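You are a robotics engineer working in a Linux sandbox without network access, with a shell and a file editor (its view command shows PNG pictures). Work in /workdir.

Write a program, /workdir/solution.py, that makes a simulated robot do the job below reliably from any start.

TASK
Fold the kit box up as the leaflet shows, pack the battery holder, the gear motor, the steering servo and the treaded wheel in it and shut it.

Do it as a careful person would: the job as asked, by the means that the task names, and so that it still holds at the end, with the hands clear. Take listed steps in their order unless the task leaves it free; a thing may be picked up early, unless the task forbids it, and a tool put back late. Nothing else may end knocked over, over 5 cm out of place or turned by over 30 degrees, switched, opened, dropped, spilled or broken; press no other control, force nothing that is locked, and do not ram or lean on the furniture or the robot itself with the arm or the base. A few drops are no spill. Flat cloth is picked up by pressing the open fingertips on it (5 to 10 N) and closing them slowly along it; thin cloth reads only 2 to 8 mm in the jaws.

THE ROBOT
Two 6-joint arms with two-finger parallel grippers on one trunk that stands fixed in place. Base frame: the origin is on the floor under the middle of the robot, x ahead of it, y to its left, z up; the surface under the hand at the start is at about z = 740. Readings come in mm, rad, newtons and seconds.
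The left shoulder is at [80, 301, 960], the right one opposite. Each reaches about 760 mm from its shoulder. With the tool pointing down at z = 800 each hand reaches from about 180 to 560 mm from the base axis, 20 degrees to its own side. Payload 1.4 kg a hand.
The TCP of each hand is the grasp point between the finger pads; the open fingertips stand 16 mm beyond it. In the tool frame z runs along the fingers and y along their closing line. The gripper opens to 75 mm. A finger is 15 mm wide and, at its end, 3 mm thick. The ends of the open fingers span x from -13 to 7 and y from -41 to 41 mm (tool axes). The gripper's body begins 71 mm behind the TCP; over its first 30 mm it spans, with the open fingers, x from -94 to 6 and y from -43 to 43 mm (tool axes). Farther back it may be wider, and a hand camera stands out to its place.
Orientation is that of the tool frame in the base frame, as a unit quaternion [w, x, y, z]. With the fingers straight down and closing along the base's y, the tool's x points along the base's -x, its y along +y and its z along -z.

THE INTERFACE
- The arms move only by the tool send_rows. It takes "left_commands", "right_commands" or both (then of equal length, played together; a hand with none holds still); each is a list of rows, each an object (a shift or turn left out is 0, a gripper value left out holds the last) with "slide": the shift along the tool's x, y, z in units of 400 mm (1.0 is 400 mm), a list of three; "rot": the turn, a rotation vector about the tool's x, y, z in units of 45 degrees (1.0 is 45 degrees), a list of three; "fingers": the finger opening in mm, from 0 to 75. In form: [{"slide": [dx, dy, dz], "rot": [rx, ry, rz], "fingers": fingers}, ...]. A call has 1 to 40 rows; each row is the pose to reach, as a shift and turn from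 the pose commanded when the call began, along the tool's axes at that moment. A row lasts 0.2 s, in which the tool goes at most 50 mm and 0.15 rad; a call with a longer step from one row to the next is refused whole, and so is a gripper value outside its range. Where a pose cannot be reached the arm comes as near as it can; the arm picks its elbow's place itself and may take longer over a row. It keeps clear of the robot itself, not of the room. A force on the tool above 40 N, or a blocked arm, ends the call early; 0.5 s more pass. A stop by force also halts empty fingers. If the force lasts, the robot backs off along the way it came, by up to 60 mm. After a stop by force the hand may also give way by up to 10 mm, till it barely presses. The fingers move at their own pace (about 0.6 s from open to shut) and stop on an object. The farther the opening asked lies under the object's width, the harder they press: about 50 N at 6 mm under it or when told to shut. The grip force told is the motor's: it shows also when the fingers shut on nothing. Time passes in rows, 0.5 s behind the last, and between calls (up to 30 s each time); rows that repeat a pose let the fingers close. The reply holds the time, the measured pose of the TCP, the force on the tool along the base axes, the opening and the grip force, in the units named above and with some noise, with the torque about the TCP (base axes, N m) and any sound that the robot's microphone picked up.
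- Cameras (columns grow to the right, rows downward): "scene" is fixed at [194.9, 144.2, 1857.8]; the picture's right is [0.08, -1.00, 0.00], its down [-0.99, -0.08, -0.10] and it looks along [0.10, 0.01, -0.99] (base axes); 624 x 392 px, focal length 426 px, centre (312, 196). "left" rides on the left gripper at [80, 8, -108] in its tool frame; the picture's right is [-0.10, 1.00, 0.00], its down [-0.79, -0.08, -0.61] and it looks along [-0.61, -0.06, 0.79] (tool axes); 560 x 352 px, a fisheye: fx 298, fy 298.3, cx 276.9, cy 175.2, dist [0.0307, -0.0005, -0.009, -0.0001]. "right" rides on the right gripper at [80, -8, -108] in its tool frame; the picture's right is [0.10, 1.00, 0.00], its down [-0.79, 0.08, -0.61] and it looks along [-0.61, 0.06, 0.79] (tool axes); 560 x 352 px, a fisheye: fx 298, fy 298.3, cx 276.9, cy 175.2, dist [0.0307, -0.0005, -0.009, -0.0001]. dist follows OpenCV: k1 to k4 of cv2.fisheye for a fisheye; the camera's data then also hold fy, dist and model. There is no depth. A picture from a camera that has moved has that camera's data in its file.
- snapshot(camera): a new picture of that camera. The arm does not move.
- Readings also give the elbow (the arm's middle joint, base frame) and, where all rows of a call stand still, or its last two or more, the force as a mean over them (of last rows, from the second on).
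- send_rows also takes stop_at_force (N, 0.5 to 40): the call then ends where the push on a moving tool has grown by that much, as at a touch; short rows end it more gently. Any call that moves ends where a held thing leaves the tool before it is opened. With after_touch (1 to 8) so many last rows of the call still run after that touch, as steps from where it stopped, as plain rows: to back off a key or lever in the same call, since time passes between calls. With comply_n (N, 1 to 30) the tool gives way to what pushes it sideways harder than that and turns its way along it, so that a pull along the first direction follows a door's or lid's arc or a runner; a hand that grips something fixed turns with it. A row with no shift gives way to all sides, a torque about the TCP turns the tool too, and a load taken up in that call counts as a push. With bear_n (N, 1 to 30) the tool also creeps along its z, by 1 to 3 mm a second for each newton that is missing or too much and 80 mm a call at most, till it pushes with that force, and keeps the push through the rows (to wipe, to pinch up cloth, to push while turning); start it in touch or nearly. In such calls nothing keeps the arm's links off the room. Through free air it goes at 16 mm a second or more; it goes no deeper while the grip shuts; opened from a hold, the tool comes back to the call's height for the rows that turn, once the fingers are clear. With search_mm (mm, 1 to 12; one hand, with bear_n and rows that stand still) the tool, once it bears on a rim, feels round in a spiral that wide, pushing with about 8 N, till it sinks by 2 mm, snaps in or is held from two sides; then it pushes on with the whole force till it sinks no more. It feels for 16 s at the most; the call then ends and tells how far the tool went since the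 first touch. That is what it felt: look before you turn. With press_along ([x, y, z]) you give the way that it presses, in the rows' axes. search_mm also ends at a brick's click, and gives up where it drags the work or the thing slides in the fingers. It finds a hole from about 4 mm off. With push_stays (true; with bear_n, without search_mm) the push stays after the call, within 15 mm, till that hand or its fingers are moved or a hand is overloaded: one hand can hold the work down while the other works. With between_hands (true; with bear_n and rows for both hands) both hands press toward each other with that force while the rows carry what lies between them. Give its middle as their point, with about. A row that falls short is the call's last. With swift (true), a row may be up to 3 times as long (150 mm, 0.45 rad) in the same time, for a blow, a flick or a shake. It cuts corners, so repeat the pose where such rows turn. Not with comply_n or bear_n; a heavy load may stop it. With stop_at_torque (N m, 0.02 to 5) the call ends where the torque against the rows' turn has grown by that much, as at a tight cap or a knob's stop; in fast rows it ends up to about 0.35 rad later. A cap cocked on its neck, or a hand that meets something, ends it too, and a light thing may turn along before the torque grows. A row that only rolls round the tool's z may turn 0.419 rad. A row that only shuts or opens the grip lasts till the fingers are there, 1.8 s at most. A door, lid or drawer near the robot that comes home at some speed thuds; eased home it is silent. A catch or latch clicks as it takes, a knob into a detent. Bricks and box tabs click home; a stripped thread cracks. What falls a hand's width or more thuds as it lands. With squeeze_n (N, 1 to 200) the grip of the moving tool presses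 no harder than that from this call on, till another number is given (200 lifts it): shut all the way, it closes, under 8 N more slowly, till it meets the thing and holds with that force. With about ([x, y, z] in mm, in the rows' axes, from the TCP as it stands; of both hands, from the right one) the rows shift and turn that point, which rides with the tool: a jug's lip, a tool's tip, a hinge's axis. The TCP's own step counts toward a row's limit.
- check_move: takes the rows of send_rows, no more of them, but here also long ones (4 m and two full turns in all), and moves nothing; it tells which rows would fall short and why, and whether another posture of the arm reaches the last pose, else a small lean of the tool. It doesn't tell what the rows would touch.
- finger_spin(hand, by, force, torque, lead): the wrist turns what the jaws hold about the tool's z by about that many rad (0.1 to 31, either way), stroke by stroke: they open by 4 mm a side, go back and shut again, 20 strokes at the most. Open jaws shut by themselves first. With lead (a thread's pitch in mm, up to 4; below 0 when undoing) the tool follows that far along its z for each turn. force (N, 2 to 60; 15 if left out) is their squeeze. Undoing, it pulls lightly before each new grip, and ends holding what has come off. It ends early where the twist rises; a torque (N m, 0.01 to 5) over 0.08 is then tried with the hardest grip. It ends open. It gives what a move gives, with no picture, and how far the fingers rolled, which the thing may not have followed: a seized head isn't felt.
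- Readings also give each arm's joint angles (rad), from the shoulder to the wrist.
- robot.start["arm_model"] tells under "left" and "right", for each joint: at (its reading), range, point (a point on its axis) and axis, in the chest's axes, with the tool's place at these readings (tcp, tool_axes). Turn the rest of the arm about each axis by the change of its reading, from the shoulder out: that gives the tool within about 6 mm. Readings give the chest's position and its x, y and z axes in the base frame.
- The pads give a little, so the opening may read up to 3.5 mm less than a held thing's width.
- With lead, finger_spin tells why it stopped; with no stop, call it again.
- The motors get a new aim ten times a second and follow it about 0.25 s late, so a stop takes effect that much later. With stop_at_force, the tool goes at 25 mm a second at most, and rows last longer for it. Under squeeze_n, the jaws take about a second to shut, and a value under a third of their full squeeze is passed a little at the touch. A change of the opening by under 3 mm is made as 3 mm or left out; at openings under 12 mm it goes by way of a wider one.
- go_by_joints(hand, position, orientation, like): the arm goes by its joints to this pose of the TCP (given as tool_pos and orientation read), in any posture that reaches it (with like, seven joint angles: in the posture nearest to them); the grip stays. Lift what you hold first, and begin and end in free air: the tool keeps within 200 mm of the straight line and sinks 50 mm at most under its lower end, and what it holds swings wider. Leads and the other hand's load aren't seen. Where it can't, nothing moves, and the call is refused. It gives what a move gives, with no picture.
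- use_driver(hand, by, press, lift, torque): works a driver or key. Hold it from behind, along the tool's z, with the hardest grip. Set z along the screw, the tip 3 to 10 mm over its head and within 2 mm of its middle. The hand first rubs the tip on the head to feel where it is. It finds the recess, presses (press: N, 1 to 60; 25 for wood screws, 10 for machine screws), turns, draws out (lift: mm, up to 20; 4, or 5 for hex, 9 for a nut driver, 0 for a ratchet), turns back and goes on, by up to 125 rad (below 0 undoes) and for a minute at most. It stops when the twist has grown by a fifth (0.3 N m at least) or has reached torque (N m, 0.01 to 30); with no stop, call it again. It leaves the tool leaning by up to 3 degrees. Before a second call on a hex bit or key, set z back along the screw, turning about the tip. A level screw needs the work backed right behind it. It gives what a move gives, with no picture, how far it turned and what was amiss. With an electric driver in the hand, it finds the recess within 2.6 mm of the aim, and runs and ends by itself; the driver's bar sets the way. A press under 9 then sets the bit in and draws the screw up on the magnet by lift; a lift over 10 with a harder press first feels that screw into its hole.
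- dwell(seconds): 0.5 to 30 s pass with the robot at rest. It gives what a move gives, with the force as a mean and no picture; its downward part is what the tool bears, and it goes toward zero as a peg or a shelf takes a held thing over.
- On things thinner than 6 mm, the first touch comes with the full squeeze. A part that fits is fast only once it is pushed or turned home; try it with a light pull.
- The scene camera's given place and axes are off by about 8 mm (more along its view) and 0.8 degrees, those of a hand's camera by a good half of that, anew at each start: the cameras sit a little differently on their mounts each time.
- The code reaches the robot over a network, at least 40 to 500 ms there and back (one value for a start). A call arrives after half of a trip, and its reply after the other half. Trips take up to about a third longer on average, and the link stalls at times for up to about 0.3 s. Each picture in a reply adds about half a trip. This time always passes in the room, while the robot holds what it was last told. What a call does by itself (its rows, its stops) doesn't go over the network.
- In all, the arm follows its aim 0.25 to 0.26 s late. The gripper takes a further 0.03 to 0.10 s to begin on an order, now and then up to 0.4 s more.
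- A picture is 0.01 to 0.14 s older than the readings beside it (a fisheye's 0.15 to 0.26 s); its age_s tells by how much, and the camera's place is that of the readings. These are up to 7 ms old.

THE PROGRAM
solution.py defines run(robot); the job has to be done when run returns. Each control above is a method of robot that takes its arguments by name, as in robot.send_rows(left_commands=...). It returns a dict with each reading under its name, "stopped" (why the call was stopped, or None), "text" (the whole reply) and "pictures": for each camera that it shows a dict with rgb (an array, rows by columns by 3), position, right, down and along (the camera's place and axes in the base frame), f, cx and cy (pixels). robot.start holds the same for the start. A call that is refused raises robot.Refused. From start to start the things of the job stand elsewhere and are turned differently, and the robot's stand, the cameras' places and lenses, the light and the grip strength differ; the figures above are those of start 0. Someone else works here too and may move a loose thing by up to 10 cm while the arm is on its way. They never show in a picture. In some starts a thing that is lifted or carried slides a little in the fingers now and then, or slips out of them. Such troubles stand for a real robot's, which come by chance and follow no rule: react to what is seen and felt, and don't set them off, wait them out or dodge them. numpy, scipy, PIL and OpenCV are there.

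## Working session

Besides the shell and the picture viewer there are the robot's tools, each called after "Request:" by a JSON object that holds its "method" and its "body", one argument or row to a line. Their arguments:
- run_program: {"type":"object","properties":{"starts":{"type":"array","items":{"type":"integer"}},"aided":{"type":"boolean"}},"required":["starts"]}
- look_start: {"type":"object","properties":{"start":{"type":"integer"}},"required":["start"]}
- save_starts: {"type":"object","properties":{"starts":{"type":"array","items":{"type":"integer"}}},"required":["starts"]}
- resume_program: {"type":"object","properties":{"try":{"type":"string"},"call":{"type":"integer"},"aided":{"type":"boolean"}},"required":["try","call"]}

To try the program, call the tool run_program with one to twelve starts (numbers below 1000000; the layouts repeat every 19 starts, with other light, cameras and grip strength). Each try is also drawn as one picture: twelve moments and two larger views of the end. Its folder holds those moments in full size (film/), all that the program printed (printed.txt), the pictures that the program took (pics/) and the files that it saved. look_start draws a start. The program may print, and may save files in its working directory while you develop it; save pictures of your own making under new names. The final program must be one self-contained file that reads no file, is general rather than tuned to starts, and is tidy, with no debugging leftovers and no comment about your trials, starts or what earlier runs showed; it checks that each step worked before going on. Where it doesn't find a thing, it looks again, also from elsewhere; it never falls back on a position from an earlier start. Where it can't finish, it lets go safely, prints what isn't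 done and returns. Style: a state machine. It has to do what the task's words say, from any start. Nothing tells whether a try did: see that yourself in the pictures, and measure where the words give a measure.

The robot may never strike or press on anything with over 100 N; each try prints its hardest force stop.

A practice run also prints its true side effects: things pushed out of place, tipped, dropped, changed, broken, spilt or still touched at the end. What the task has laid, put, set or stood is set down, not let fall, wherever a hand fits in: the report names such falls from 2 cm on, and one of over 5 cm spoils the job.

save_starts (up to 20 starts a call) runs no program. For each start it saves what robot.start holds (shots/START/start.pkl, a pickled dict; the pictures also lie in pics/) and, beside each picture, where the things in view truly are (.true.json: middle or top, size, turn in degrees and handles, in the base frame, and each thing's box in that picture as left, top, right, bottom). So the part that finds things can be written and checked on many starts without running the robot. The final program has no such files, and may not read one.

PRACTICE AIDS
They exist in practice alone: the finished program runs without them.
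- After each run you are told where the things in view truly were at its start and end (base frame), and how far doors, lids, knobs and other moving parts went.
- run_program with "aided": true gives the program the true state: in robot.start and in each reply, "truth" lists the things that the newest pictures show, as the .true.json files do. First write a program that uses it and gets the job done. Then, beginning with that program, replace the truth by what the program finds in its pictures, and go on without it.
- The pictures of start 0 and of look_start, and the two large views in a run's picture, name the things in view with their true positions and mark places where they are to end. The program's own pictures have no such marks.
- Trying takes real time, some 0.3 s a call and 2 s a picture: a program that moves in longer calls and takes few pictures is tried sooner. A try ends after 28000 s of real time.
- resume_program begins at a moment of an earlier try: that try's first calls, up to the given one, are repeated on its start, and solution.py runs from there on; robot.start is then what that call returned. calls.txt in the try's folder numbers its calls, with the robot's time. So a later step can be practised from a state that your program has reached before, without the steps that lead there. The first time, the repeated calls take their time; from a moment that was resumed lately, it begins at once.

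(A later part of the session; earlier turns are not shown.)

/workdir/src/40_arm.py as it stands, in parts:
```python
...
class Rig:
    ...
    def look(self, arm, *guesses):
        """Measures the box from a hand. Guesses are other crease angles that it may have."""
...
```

```bash
cd /workdir && cat dev/log.py dev/e2.py b.sh o.sh p.sh dev/t19.py dev/feas.py; ls dev; ls | head -30
```

```text
# ======== DEV ONLY
import pickle, sys, traceback, base64, zlib, io
np.set_printoptions(suppress=True, precision=1, linewidth=170)
OUT = open('out.txt', 'w'); TRUE = {}; SHOWN = {}; DEV = dict(n=0, look=0)
def say(*a): print(*a, file=OUT, flush=True)
def ints(v): return ','.join('%.0f' % x for x in np.ravel(v)).replace('-0,', '0,')
TN = {'left side': 'side-', 'right side': 'side+', 'left front ear': 'front ear-', 'right front ear': 'front ear+', 'left back ear': 'back ear-', 'right back ear': 'back ear+', 'front wall': 'front', 'wall top': 'top', 'inner wall': 'inner', 'back wall': 'back', 'lid': 'lid', 'lid flap': 'flap', 'left lid wing': 'wing-', 'right lid wing': 'wing+'}
def short(n): return n.replace('front ear', 'fe').replace('back ear', 'be').replace('side', 's').replace('wing', 'w')
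def note_truth(r):
    T = r.get('truth', [])
    for t in T:
        if t['name'] == 'kit box': TRUE['box'] = np.array([*t['centre'], t['yaw'], t['tilt']])
    for t in T:
        if 'now' in t:
            n = TN[t['name'][8:]]
            if abs(TRUE.get('box', [0] * 4)[3]) > 90: n = n.translate(str.maketrans('+-', '-+'))
            TRUE[n] = np.array([t['now']])
        elif not t['name'].startswith('kit'): TRUE[t['name'].split()[1]] = np.array([*t['centre'], t['yaw'], t['tilt']])
def changes():
    o = []
    for k, v in TRUE.items():
        if np.abs(v - SHOWN.get(k, 0)).max() > 1.6: SHOWN[k] = v; o.append(short(k) + '=' + ints(v))
    return ' '.join(sorted(o))
def caller():
    f = sys._getframe(2)
    while f.f_code.co_name in ('go', 'play', 'hand_view', 'look', 'dlook', 'dplay', 'settle', 'arrive'): f = f.f_back
    return f.f_code.co_name
class Proxy:
    def __init__(s, r): s.r = r; s.start = r.start; s.Refused = r.Refused; note_truth(r.start)
    def __getattr__(s, n):
        def f(**k):
            r = getattr(s.r, n)(**k); DEV['n'] += 1; note_truth(r); DEV['reply'] = r
            if n != 'snapshot':
                extra = [l for l in r['text'].split('\n') if l and not l.startswith(('left_', 'right_', 'chest', 'time')) and 'allow a turn' not in l]
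                if extra or r.get('stopped'): say('   !', n, str(extra)[:200])
            return r
        return f
_play, _look = Rig.play, Rig.look
def dplay(rig, **k):
    arms = [a for a in rig.arms if a.rows]
    try: return _play(rig, **k)
    finally:
        c = changes()
        for a in arms:
            tip, R = a.pose(); t0, R0 = a.pose(a.sent.aim); p, Q = a.chain.forward(a.q)[:2]
            J = a.chain.jacobian(a.q, p + Q @ a.point)[:3].T / STIFFNESS[:, None]
            F = rig.box.axes.T @ np.linalg.lstsq(J / FRICTION_LAG[:, None], (a.sent.command - a.q - a.sent.lag * a.friction - a.sag) / FRICTION_LAG, rcond=None)[0]
            say('%s%d' % ('*' if c else '#', DEV['n']), a.name[0], caller(), ints(t0), 'e' + ints(tip - t0), 'r' + ints(unrot(R @ R0.T)), 'F' + ints(-rig.box.axes.T @ DEV['reply'][a.name + '_ft_force']), 'o%.0f' % a.opening + ('/%.0f' % DEV['reply'][a.name + '_finger_force']).replace('/0', '').replace('/-0', ''), c); c = ''
def overlay(view, fit, tag):
    im = view.rgb[..., ::-1].copy(); im[view.hidden > 0, 0] = 110; view.p, view.R = fit.p, fit.R
    for u in view.project(folded(fit.angles, RIM + UP * 1.5)): cv2.circle(im, tuple(np.clip(u * 8, -1e4, 1e4).astype(int).tolist()), 4, (0, 255, 0), -1, shift=3)
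    if view.k is not None: im = np.ascontiguousarray(im[::-1, ::-1])
    cv2.imwrite('look%03d%s.png' % (DEV['n'], tag), im)
def dlook(rig, arm, *g, **k):
    arm.arrive(); t0, R0 = arm.pose(); rig.seen = None; big = [n for n, d in rig.box.doubt.items() if d > 4]
    try: return _look(rig, arm, *g, **k)
    finally:
        if rig.seen:
            view, fit = rig.seen; rig.seen = None; overlay(view, fit, arm.name[0]); t, R = arm.pose(); b = rig.box
            say('L%d' % DEV['n'], arm.name[0], caller(), '%d/%.2f/%.0f' % (fit.agreeing, fit.share, fit.mismatch), 'd' + ints(t - t0), 'r' + ints(unrot(R @ R0.T)), 'boxerr' + ints(np.r_[b.origin[:2], b.yaw] - TRUE['box'][[0, 1, 3]]) if 'box' in TRUE else 'box' + ints([*b.origin[:2], b.yaw]),
                *['%s %.0f~%.0f(%s)' % (short(n), fit.angles[n], d, ints(TRUE.get(n, []))) for n, d in fit.doubt.items() if n in big or abs(fit.angles[n] - TRUE.get(n, fit.angles[n])) > 4])
Rig.play, Rig.look = dplay, dlook
class Pk(pickle.Pickler):
    def persistent_id(s, o):
        if isinstance(o, Proxy): return 'robot'
        if isinstance(o, type) and globals().get(o.__name__) is o and o is not Rotation: return o.__name__
class Upk(pickle.Unpickler):
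    def persistent_load(s, i): return DEV['robot'] if i == 'robot' else globals()[i]
def checkpoint(obj, tag):
    f = io.BytesIO(); Pk(f).dump((obj, DEV['n'], dict(SHOWN), dict(TRUE))); open('cp_%03d.txt' % DEV['n'], 'w').write(base64.b64encode(zlib.compress(f.getvalue())).decode()); say('== CP', DEV['n'], tag)
def run(robot):
    DEV['robot'] = robot = Proxy(robot); obj = None
    if RESUME:
        obj, DEV['n'], s, t = Upk(io.BytesIO(zlib.decompress(base64.b64decode(RESUME)))).load(); SHOWN.update(s); TRUE.update({**t, **TRUE})
    else: changes()
    try: main(robot, obj)
    except Exception: say('\n'.join(l for l in traceback.format_exc().split('\n') if '^^' not in l and 'File' not in l)[-500:])
def snap(tag, *cams):
    if 'DRY' in globals(): return
    for c in cams or ('scene',):
        r = DEV['robot'].snapshot(camera=c); im = r['pictures'][c]['rgb'][..., ::-1]
        cv2.imwrite('s%s_%s.png' % (tag, c[0]), im if c == 'scene' else im[::-1, ::-1])
    say('   ', tag, changes())
def main(robot, rig):
    L, R = rig.arms; box = rig.box
    box.expect({'flap': 45}); tuck_flap(rig); press_lid(rig)
    R.wait(40).go(); snap('d', 'scene', 'right')
# b.sh [run cp]: dev build
cd /workdir; cat src/*.py dev/log.py dev/e2.py > solution.py
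if [ -n "$1" ]; then echo "RESUME = '$(cat runs/$1*/cp_$(printf %03d $2).txt)'" >> solution.py; else echo "RESUME = None" >> solution.py; fi
# o.sh [grep-pattern] [run]
cd /workdir; D=$(ls -d runs/${2}* | tail -1); grep -E "${1:-.}" $D/out.txt
# p.sh cols scale names... (of last run)
cd /workdir; D=$(ls -d runs/$RUN* | tail -1); c=$1; s=$2; shift; shift; dev/mo.py b $c $s 0 $(for n in "$@"; do ls $D/$n*.png; done)
exec(open('/workdir/dev/feas.py').read())
from multiprocessing import Pool
def snap(*a): pass
_add=Arm.add
def add(s,aim,load,fingers):
    if s.chain.margin(aim)<.06: raise NoWay('joint')
    if aim[2]<np.radians(45 if norm(load[:3])>14 else 25): raise NoWay('elbow')
    _add(s,aim,load,fingers)
Arm.add=add
S={'side-':86,'side+':86};F=dict.fromkeys(('side-', 'side+', 'front ear-', 'front ear+', 'front', 'top', 'inner'), 90.);E={**F,'back ear-':93,'back ear+':93};W={**E,'flap':55,'wing+':102,'wing-':102}
def side(n,w,y):
    s=1 if n=='+' else -1
    return lambda rig: crease_in_stages(rig,rig.arms[w],Crease(rig.box,'side'+n,(86.5*s,y),X*s,47.5,90-180*(w==0)),83,4,38+2*s,170)
def inner(rig): crease_in_stages(rig,rig.fore,Crease(rig.box,'inner',(-25,-136.6),-Y,44,0),15,1)
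def ears(rig):
    hold_down(rig.rear,(0,150),LEANING,25)
    for n in '-+': turn_ear(rig,rig.fore,'front ear'+n,12)
def front(rig):
    L,R=rig.arms
    hold_down(L,(0,25),LEANING,25,-4*Y);lift_front(rig,R);crease_top(rig,R);lift_off(L);hold_down(L,(0,30),LEANING,25,-4*Y);roll_front(rig,R);seat_tabs(rig,R)
def bears(rig):
    hold_down(rig.rear,(0,265),LEANING,22)
    for n in '-+': turn_ear(rig,rig.fore,'back ear'+n,20)
def wings(rig):
    L=rig.rear
    crease_in_stages(rig, L, Crease(rig.box, 'flap', (20, 282.5), Y, 38.7, 0), 50, 2, 38, 110)
    for name, at, out in ('wing+', (82.5, 220), X), ('wing-', (-82.5, 220), -X): crease_in_stages(rig, L, Crease(rig.box, name, at, out, 38.7, -90), 90, 2, 38, 178)
def lid(rig):
    L,R=rig.arms;lift_lid(rig,L);raise_back(rig,L);lift_off(R);lower_lid(rig);tuck_flap(rig);press_lid(rig)
ops={'s-R':(side('-',1,-50),{}),'s+R':(side('+',1,-20),{}),'inner':(inner,S),'ears':(ears,S),'front':(front,{**S,'front ear-':90,'front ear+':90,'inner':22}),'bears':(bears,F),'wings':(wings,E),'lid':(lid,W)}
def one(a):
    k,x,y,yaw=a
    try: ops[k][0](fresh(x,y,yaw,ops[k][1]));return '#'
    except NoWay as e: e=str(e);return 'c' if 'meet' in e else 'b' if 'brush' in e else 'e' if 'elbow' in e else 'j' if 'joint' in e else '.'
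def show(keys,yaws,xs=range(320,461,20),ys=range(-240,41,40)):
  with Pool(8) as P:
    for yaw in yaws:
        print('%3d '%yaw,*[k.ljust(len(ys)) for k in keys])
        for x in xs: print(x,'',*[''.join(P.map(one,[(k,x,y,yaw) for y in ys])) for k in keys])
if sys.argv[0].endswith('t19.py'): show(list(ops),(-15,0,15))
exec(open('/workdir/dev/lib.py').read());DEV={}
def checkpoint(*a): pass
def play(rig,**k):
    for a in rig.arms:
        if a.rows: a.sent=a.rows[-1];a.rows=[];a.q=a.sent.aim;a.opening=max(0,a.sent.fingers)
    return dict(text='click',stopped=None)
Rig.play=play;Rig.look=lambda rig,*a,**k:rig.play()
class Rb: start=pickle.load(open('/workdir/shots/4/start.pkl','rb'))
def fresh(x,y,yaw=0,angles={}):
    rig=Rig(Rb);rig.box.origin[:2]=x,y;rig.box.yaw=yaw;rig.box.angles.update(angles)
    for a,s in zip(rig.arms,(1,-1)): a.q=a.solve(rig.box.from_world(vec(270,400*s,900)),facing(-yaw));a.sent=Row(a.q,np.zeros(6),a.q,np.zeros(6),75)
    return rig
def grid(ops,angles={},xs=range(340,441,20),ys=range(-200,51,50),yaw=0):
    print('    ',*[n.ljust(len(ys))[:len(ys)] for n in ops],' y',*ys)
    for x in xs:
        o=[]
        for op in ops.values():
            t=''
            for y in ys:
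                try: op(fresh(x,y,yaw,angles));t+='#'
                except NoWay as e: t+='c' if 'meet' in str(e) else 'b' if 'brush' in str(e) else '.'
            o.append(t)
        print(x,'',*o)
base0.py
base1.py
base2.py
base3.py
cam.py
clear.py
dry.py
e1.py
e2.py
e_crack.py
e_front.py
e_lid.py
e_snap.py
feas.py
fitself.py
hid.pkl
hid2.pkl
kin.py
lib.py
log.py
mo.py
model.py
rect.npy
self.pkl
t1.py
t10.py
t11.py
t12.py
t13.py
t14.py
t15.py
t16.py
t17.py
t18.py
t19.py
t2.py
t20.py
t3.py
t4.py
t5.py
t6.py
t7.py
t8.py
t9.py
tail.py
trueposes.pkl
vis.py
b.sh
dev
mont.py
o.sh
p.sh
pics
runs
shots
solution.py
src
start0
tab.py
view
```

```bash
cd /workdir && cat dev/t20.py dev/lib.py dev/mo.py dev/dry.py; ls shots/0 shots/0/pics; python3 -c "
import json
for t in json.load(open('shots/0/pics/000_scene.true.json'))[:30]:
    if 'now' not in t: print(t)
"; dev/mo.py b 3 0.8 0 shots/{0,2,3,5,8,10,15,17,18}/pics/000_scene.png
```

```text
exec(open('/workdir/dev/lib.py').read())
ims=[];t0=time.time();R={k.name:[] for k in KINDS}
for s in range(19):
    st=pickle.load(open(f'/workdir/shots/{s}/start.pkl','rb'))
    T={t['name']:t for c in('scene','left','right') for t in json.load(open(f'/workdir/shots/{s}/pics/000_{c}.true.json'))['things']}
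    for c in 'scene','left','right':
        v=View(st['pictures'][c])
        if c!='scene':
            p,Q=np.array(st[c+'_tool_pos']),q2R(st[c+'_orientation'])
            for b in hand_bodies(75): v.hide(p+b@Q.T,8)
        C=Colours(v)
        if c=='scene':
            im=np.dstack([C.from_above('blue')+C.from_above('black')*.5,C.from_above('table')*.6+C.from_above('yellow'),C.from_above('card')*.7+C.from_above('yellow')])
            ims.append((np.clip(im,0,1)*255).astype('u1')[::-1,::-1])
        for k in KINDS:
            f=find_part(C,k)
            if f and k.name in T:
                t=T[k.name];d=norm((f.at-t['centre'])[:2])
                R[k.name].append('%d%s%s:%d/%d/%d'%(s,c[0],'!' if d>70 else '',d,(f.yaw-t['yaw']+90)%360-90,f.score*100))
for k in R: print(k,*R[k])
print(time.time()-t0);ims.append(ims[0]*0)
cv2.imwrite('/workdir/view/b.png',np.vstack([np.hstack(ims[i:i+4]) for i in range(0,20,4)]))
import glob,pickle,time,json,sys
exec(''.join(open(f).read() for f in sorted(glob.glob('/workdir/src/*.py'))).replace('    mismatch = np','    view.dbg = flat[good], target[good], normal[good], is_slot[good]\n    mismatch = np'))
np.set_printoptions(suppress=True,precision=1,linewidth=150)
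TP=pickle.load(open('/workdir/dev/trueposes.pkl','rb'))
def q2R(q): return Rotation.from_quat([q[1],q[2],q[3],q[0]]).as_matrix()
#!/usr/bin/env python3
# montage: mo.py out cols scale rot files...
import sys,cv2,numpy as np,os
out,cols,sc,rot=sys.argv[1],int(sys.argv[2]),float(sys.argv[3]),int(sys.argv[4])
ims=[]
for f in sys.argv[5:]:
    im=cv2.imread(f)
    if rot and 'scene' not in f and 'film' not in f: im=np.ascontiguousarray(im[::-1,::-1])
    im=cv2.resize(im,(int(560*sc),int(352*sc)),interpolation=cv2.INTER_CUBIC if sc>1 else cv2.INTER_AREA)
    cv2.putText(im,os.path.basename(f)[:-4],(3,14),0,0.45,(0,255,255),1);ims.append(im)
while len(ims)%cols: ims.append(ims[0]*0)
cv2.imwrite('view/'+out+'.png',np.vstack([np.hstack(ims[i:i+cols]) for i in range(0,len(ims),cols)]))
# dry run of solution.py with an ideal robot and no vision: finds reach/clash errors without the simulator
import sys,pickle,os,numpy as np,json
from scipy.spatial.transform import Rotation
os.makedirs('/tmp/dry',exist_ok=True);S=sys.argv[1];st=pickle.load(open(f'/workdir/shots/{int(S)%19}/start.pkl','rb'))
st['truth']=json.load(open(f'/workdir/shots/{int(S)%19}/pics/000_scene.true.json'))['things']
src=open('/workdir/solution.py').read();os.chdir('/tmp/dry');G={'__name__':'sol'};exec(compile(src,'solution.py','exec'),G)
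N=[0,0,0]
def play(rig,**k):
    N[0]+=1;N[1]+=max(len(a.rows) for a in rig.arms)
    for a in rig.arms:
        if a.rows: a.sent=a.rows[-1];a.rows=[];a.q=a.sent.aim;a.opening=max(0,a.sent.fingers)
    return dict(text='click',stopped=None)
def look(rig,arm,*g,**k): N[2]+=1;rig.play()
G['Rig'].play=play;G['Rig'].look=look;G['DRY']=True
class Rb:
    start=st;Refused=ValueError
    def snapshot(s,**k): return st
G['run'](Rb());print(''.join(l for l in open('out.txt') if not l.startswith('=='))[-700:] or 'dry ok','calls,rows,looks',N)
shots/0:
pics
start.pkl

shots/0/pics:
000_left.json
000_left.png
000_left.true.json
000_right.json
000_right.png
000_right.true.json
000_scene.json
000_scene.png
000_scene.true.jsonTraceback (most recent call last):
  File "<string>", line 3, in <module>
    for t in json.load(open('shots/0/pics/000_scene.true.json'))[:30]:
             ~~~~~~~~~~~~~~~~~~~~~~~~~~~~~~~~~~~~~~~~~~~~~~~~~~~^^^^^
KeyError: slice(None, 30, None)
```

View /workdir/view/b.png

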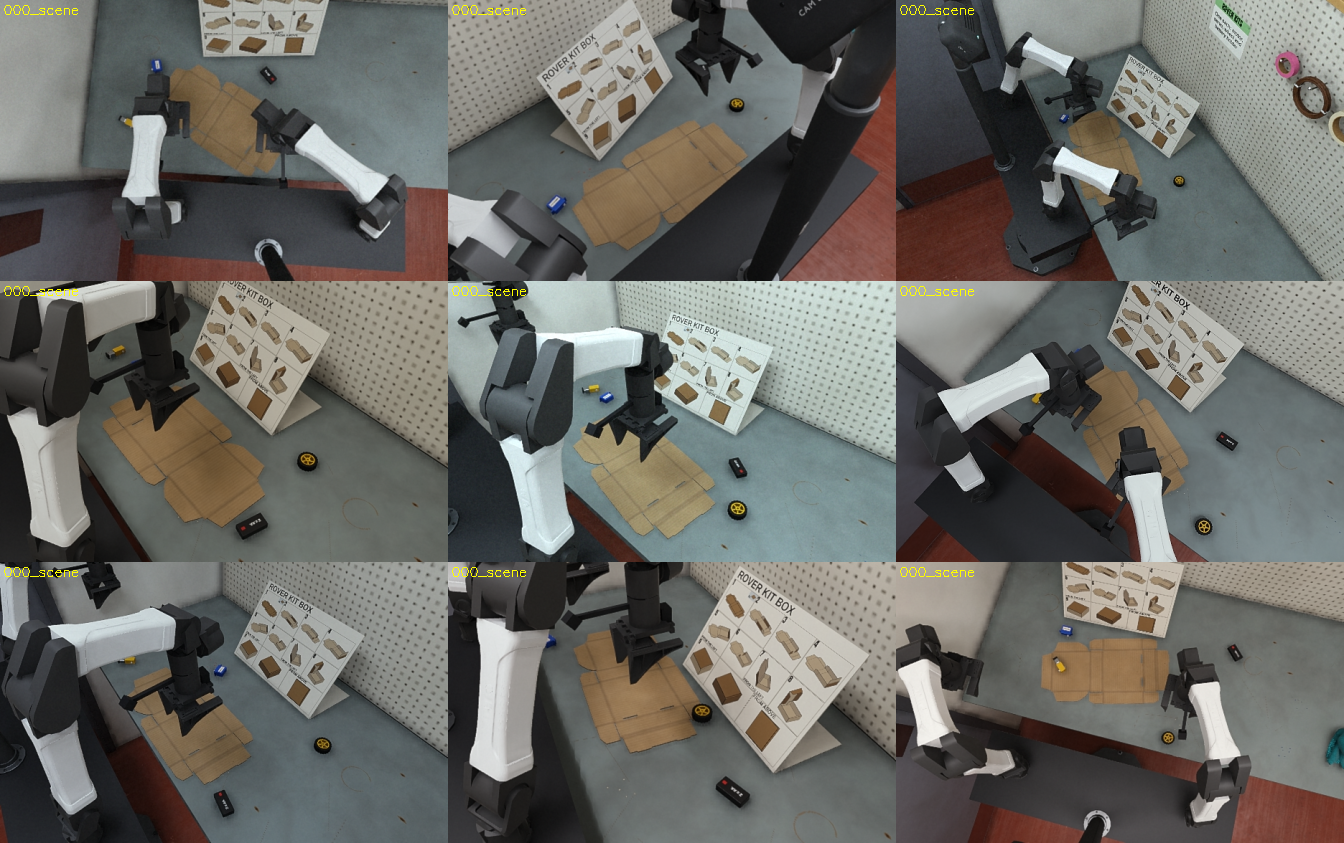

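```bash
cd /workdir && cat > dev/t21.py <<'E'
import json,glob
for s in range(19):
    T={t['name']:t for c in('scene','left','right') for t in json.load(open(f'/workdir/shots/{s}/pics/000_{c}.true.json'))['things']}
    print(s,*['%s(%d,%d,%d)'%(n.split()[-1][:4],*t['centre'][:2],t['yaw']) for n,t in T.items() if 'now' not in t and 'yaw' in t])
print([ (n,t.get('size')) for n,t in T.items() if 'now' not in t])
E
python3 dev/t21.py; ls runs | head -5; ls runs | tail -3
```

```text
002_start0
003_start0
004_start9
005_start9
006_start9
077_start3
078_start3
079_start3Traceback (most recent call last):
  File "/workdir/dev/t21.py", line 4, in <module>
    print(s,*['%s(%d,%d,%d)'%(n.split()[-1][:4],*t['centre'][:2],t['yaw']) for n,t in T.items() if 'now' not in t and 'yaw' in t])
                                                 ~^^^^^^^^^^
KeyError: 'centre'
```

```bash
cd /workdir && sed -i "s/t\['centre'\]\[:2\]/t.get('centre',t.get('top',[0,0]))[:2]/" dev/t21.py; python3 dev/t21.py; python3 -c "
import json
for t in json.load(open('shots/18/pics/000_scene.true.json'))['things']:
    if 'now' not in t: print({k:v for k,v in t.items() if k!='box'})
"
```

```text
0 box(368,117,-30) hold(573,13,-137) insi(369,119,-30) moto(367,530,68) serv(587,440,14) whee(261,-211,151)
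1 box(306,-58,33) hold(518,-86,-89) insi(305,-56,33) moto(324,287,41) serv(413,170,109) whee(225,-349,178)
2 box(323,-131,-7) hold(563,-464,145) insi(323,-130,-7) moto(315,368,47) serv(460,205,104) whee(378,-428,46)
3 box(357,-132,-9) hold(438,-417,53) insi(357,-130,-9) moto(441,262,-70) serv(284,199,-140) whee(612,-343,178)
4 box(373,-151,-11) hold(637,-412,123) insi(373,-150,-11) moto(601,-103,98) serv(600,260,34) whee(394,-480,-176)
5 box(409,-2,-179) hold(398,-366,170) insi(409,-4,-179) moto(461,406,-178) serv(490,295,-8) whee(624,-322,85)
6 box(349,-22,22) hold(587,-40,-9) insi(349,-20,22) moto(445,316,58) serv(370,442,-134) whee(561,-131,112)
7 box(386,-74,17) hold(578,-62,-168) insi(386,-72,17) moto(306,424,121) serv(638,294,-3) whee(590,-221,167)
8 box(416,-180,-10) hold(605,-352,-123) insi(416,-178,-10) moto(567,303,147) serv(572,213,2) whee(482,-431,70)
9 box(418,-112,1) hold(367,-378,114) insi(418,-110,1) moto(481,283,23) serv(623,207,88) whee(544,-383,-37)
10 box(446,37,-24) hold(640,-201,88) insi(446,39,-24) moto(403,413,2) serv(606,405,-2) whee(363,-279,70)
11 box(316,-47,-5) hold(518,-151,113) insi(316,-45,-5) moto(518,145,96) serv(361,411,-29) whee(278,-344,-60)
12 box(337,-42,18) hold(459,-412,19) insi(336,-41,18) moto(417,288,4) serv(457,182,153) whee(284,-417,36)
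13 box(306,-70,5) hold(505,-280,95) insi(306,-68,5) moto(423,422,116) serv(307,381,22) whee(506,-183,-101)
14 box(403,-221,-10) hold(546,-496,-58) insi(403,-219,-10) moto(461,276,38) serv(556,225,-118) whee(383,-488,47)
15 box(433,-92,1) hold(367,-353,80) insi(433,-90,1) moto(383,347,145) serv(647,94,30) whee(714,-365,68)
16 box(412,-56,-3) hold(567,-41,-25) insi(412,-55,-3) moto(350,334,-133) serv(577,83,57) whee(495,-430,10)
17 box(401,50,-3) hold(462,-311,110) insi(401,52,-3) moto(498,189,62) serv(234,377,-71) whee(510,-88,166)
18 box(513,57,15) hold(694,-358,42) insi(513,58,15) moto(471,306,48) serv(614,319,90) whee(297,-175,145)
[('kit box', [173.0, 163.0, 3.0]), ('battery holder', [64.0, 32.0, 18.0]), ('kit box inside', [146.0, 126.0]), ('gear motor', [65.0, 22.0, 19.0]), ('steering servo', [54.0, 39.0, 19.0]), ('treaded wheel', [50.0, 50.0, 18.0])]
{'name': 'kit box', 'centre': [513.0, 57.0, 741.0], 'size': [173.0, 163.0, 3.0], 'yaw': 15.0, 'tilt': 0, 'foot_top_z': [740.0, 743.0]}
{'name': 'battery holder', 'centre': [694.0, -358.0, 749.0], 'size': [64.0, 32.0, 18.0], 'yaw': 42.0, 'tilt': 0, 'foot_top_z': [740.0, 758.0]}
{'name': 'kit box inside', 'top': [513.0, 58.0, 743.0], 'size': [146.0, 126.0], 'yaw': 15.0}
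{'name': 'gear motor', 'centre': [471.0, 306.0, 752.0], 'size': [65.0, 22.0, 19.0], 'yaw': 48.0, 'tilt': 0, 'foot_top_z': [743.0, 762.0]}
{'name': 'steering servo', 'centre': [614.0, 319.0, 749.0], 'size': [54.0, 39.0, 19.0], 'yaw': 90.0, 'tilt': 0, 'foot_top_z': [740.0, 759.0]}
{'name': 'treaded wheel', 'centre': [297.0, -175.0, 749.0], 'size': [50.0, 50.0, 18.0], 'yaw': 145.0, 'tilt': 0, 'foot_top_z': [740.0, 758.0]}
```

```bash
cd /workdir
for r in 045 047 060 070 073 075 079; do grep -h '^L' runs/$r*/out.txt | cut -c1-110; done; cat runs/045*/calls.txt | tail -2
```

```text
L63 r crease_in_stages 206/0.79/8964 d0,0,0 r0,0,-0 boxerr2,-5,-0
L71 r crease_in_stages 195/0.77/9719 d1,1,-4 r1,0,-0 boxerr1,-4,-0 s- 74~2(85)
L73 r crease_in_stages 196/0.78/17103 d0,0,5 r1,1,-0 boxerr0,-4,-0 s- 75~2(85)
L81 r crease_in_stages 171/0.75/17516 d-7,-3,-4 r-1,2,-0 boxerr0,-4,-0 s+ 99~10(87) s- 76~2(85)
L94 l main 81/1.00/15174 d6,9,-1 r4,4,1 boxerr-2,-8,-0 be+ -23~2(-24)
L98 r turn_ear 215/1.00/17598 d-1,-1,-0 r0,-1,0 boxerr-2,-8,-0
L106 r turn_ear 243/0.95/5025 d-2,2,2 r0,0,-0 boxerr0,-9,-0
L115 r main 195/0.90/3760 d2,0,-2 r0,0,0 boxerr-1,-9,-0
L160 r drag 207/0.90/6141 d1,-2,1 r0,0,-0 boxerr-2,-7,-0 inner 90~2(99) top 90~2(80)
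L165 r drag 154/0.82/8723 d-5,-9,-1 r0,0,14 boxerr-5,-4,1 inner 90~2(99) top 90~2(80)
L168 l main 80/1.00/15651 d-7,3,-1 r0,-1,1 boxerr-3,-6,0 inner 90~2(99) top 90~2(80)
L172 r turn_ear 128/1.00/12097 d-2,0,0 r-1,0,-0 boxerr-2,-6,0 inner 90~2(99) top 90~2(80)
L170 r turn_ear 122/0.98/10572 d1,-1,-2 r-1,0,-0 boxerr-1,-7,0
L179 r turn_ear 188/0.97/17912 d1,2,-1 r0,0,1 boxerr0,-6,0 be- 88~3(94)
L190 l drag 137/0.96/3400 d0,4,-0 r0,0,-1 boxerr-8,-8,-1 be- 88~3(94) be+ 88~3(93)
L192 r drag 226/0.89/6345 d-7,0,2 r0,0,-2 boxerr-3,-7,0 be- 88~3(94) be+ 88~3(93)
L195 r drag 222/0.90/6467 d-7,9,-1 r0,0,-3 boxerr-2,-7,-0 be- 88~3(94) be+ 88~3(93)
L198 l crease_in_stages 147/0.93/4535 d0,-1,0 r0,0,-0 boxerr-2,-7,-0 be- 88~3(94) be+ 88~3(93)
L207 l crease_in_stages 187/1.00/4047 d-1,1,-4 r1,0,0 boxerr-4,-7,-0 be- 88~3(94) be+ 88~3(93) flap 35~2(33)
L215 l crease_in_stages 195/1.00/3925 d-2,2,-6 r1,0,0 boxerr-4,-6,-0 be- 88~3(94) be+ 88~3(93) flap 44~2(42)
L217 l crease_in_stages 103/0.92/16561 d-3,1,1 r0,0,0 boxerr-2,-7,-0 be- 88~3(94) be+ 88~3(93)
L226 l crease_in_stages 116/0.97/18385 d-4,-3,-7 r0,1,-1 boxerr0,-5,0 be- 88~3(94) be+ 88~3(93) w+ 33~2(32)
L235 l crease_in_stages 138/0.91/20200 d-6,0,-7 r0,1,0 boxerr0,-6,-0 be- 88~3(94) be+ 88~3(93) w+ 107~10(102)
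L237 l crease_in_stages 129/0.96/15374 d3,0,-2 r0,0,0 boxerr-1,-6,-0 be- 88~3(94) be+ 88~3(93) w+ 104~2(102)
L245 l crease_in_stages 144/0.98/15373 d-4,2,-4 r0,1,-0 boxerr-1,-5,-0 be- 88~3(94) be+ 88~3(93) w- 29~2(31)
L254 l crease_in_stages 179/0.98/15395 d-4,3,-4 r0,2,-0 boxerr-2,-6,0 be- 88~3(94) be+ 88~3(93) w- 109~10(102)
L256 l raise_back 197/0.99/4100 d-1,2,1 r0,0,-0 boxerr-2,-7,0 be- 88~3(94) be+ 88~3(93) w- 111~10(102)
L209 l crease_in_stages 183/1.00/4424 d-1,-1,-1 r0,0,-0 boxerr-3,-7,-0 be- 88~3(94) be+ 88~3(93)
L217 l crease_in_stages 192/1.00/4148 d-2,2,-5 r0,0,0 boxerr-3,-6,-0 be- 88~3(94) be+ 88~3(93) flap 56~2(55)
L219 l crease_in_stages 100/0.87/16947 d-2,1,1 r0,0,0 boxerr-2,-7,-0 be- 88~3(94) be+ 88~3(93)
L228 l crease_in_stages 112/0.94/17651 d-3,-5,-7 r0,1,-1 boxerr0,-6,0 be- 88~3(94) be+ 88~3(93) w+ 32~2(32)
L237 l crease_in_stages 141/0.94/20689 d-5,1,-6 r0,1,0 boxerr0,-6,-0 be- 88~3(94) be+ 88~3(93) w+ 105~10(102)
L239 l crease_in_stages 126/0.95/15369 d3,0,-2 r0,0,0 boxerr-2,-6,-0 be- 88~3(94) be+ 88~3(93) w+ 104~2(102)
L247 l crease_in_stages 149/0.98/15092 d-5,0,-4 r0,1,-0 boxerr-1,-5,-0 be- 88~3(94) be+ 88~3(93) w- 28~2(30)
L256 l crease_in_stages 185/0.99/15222 d-5,2,-4 r0,1,-0 boxerr-1,-6,0 be- 88~3(94) be+ 88~3(93) w- 106~11(102)
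L258 l raise_back 169/0.99/3397 d0,2,1 r0,0,0 boxerr-1,-8,-0 be- 88~3(94) be+ 88~3(93) w- 107~11(102)
L274 r tuck_flap 99/0.70/5197 d0,-4,2 r0,0,1 boxerr2,-3,-1 be- 88~3(94) be+ 88~3(93) w- 107~11(102) back 94~3(
L258 l lift_lid 187/0.99/3819 d0,2,1 r0,0,-0 boxerr-1,-7,0 be- 88~3(94) be+ 88~3(93) w- 108~11(102)
L283 r tuck_flap 100/0.80/14417 d-2,7,1 r0,0,0 boxerr1,-3,-0 be- 88~3(95) be+ 88~3(94) flap 54~2(42) w- 108~11
L283 r tuck_flap 171/0.93/4893 d-1,2,0 r0,0,-0 boxerr0,-4,0 be- 88~3(94) be+ 88~3(94) flap 45~7(42) w- 108~11(
L290 r tuck_flap 116/0.93/3164 d3,-7,-0 r0,0,0 boxerr-2,-4,-0 be- 88~3(94) be+ 88~3(94) flap 81~3(80) w- 108~1
80 185.6 s send_rows
81 185.7 s snapshot
```

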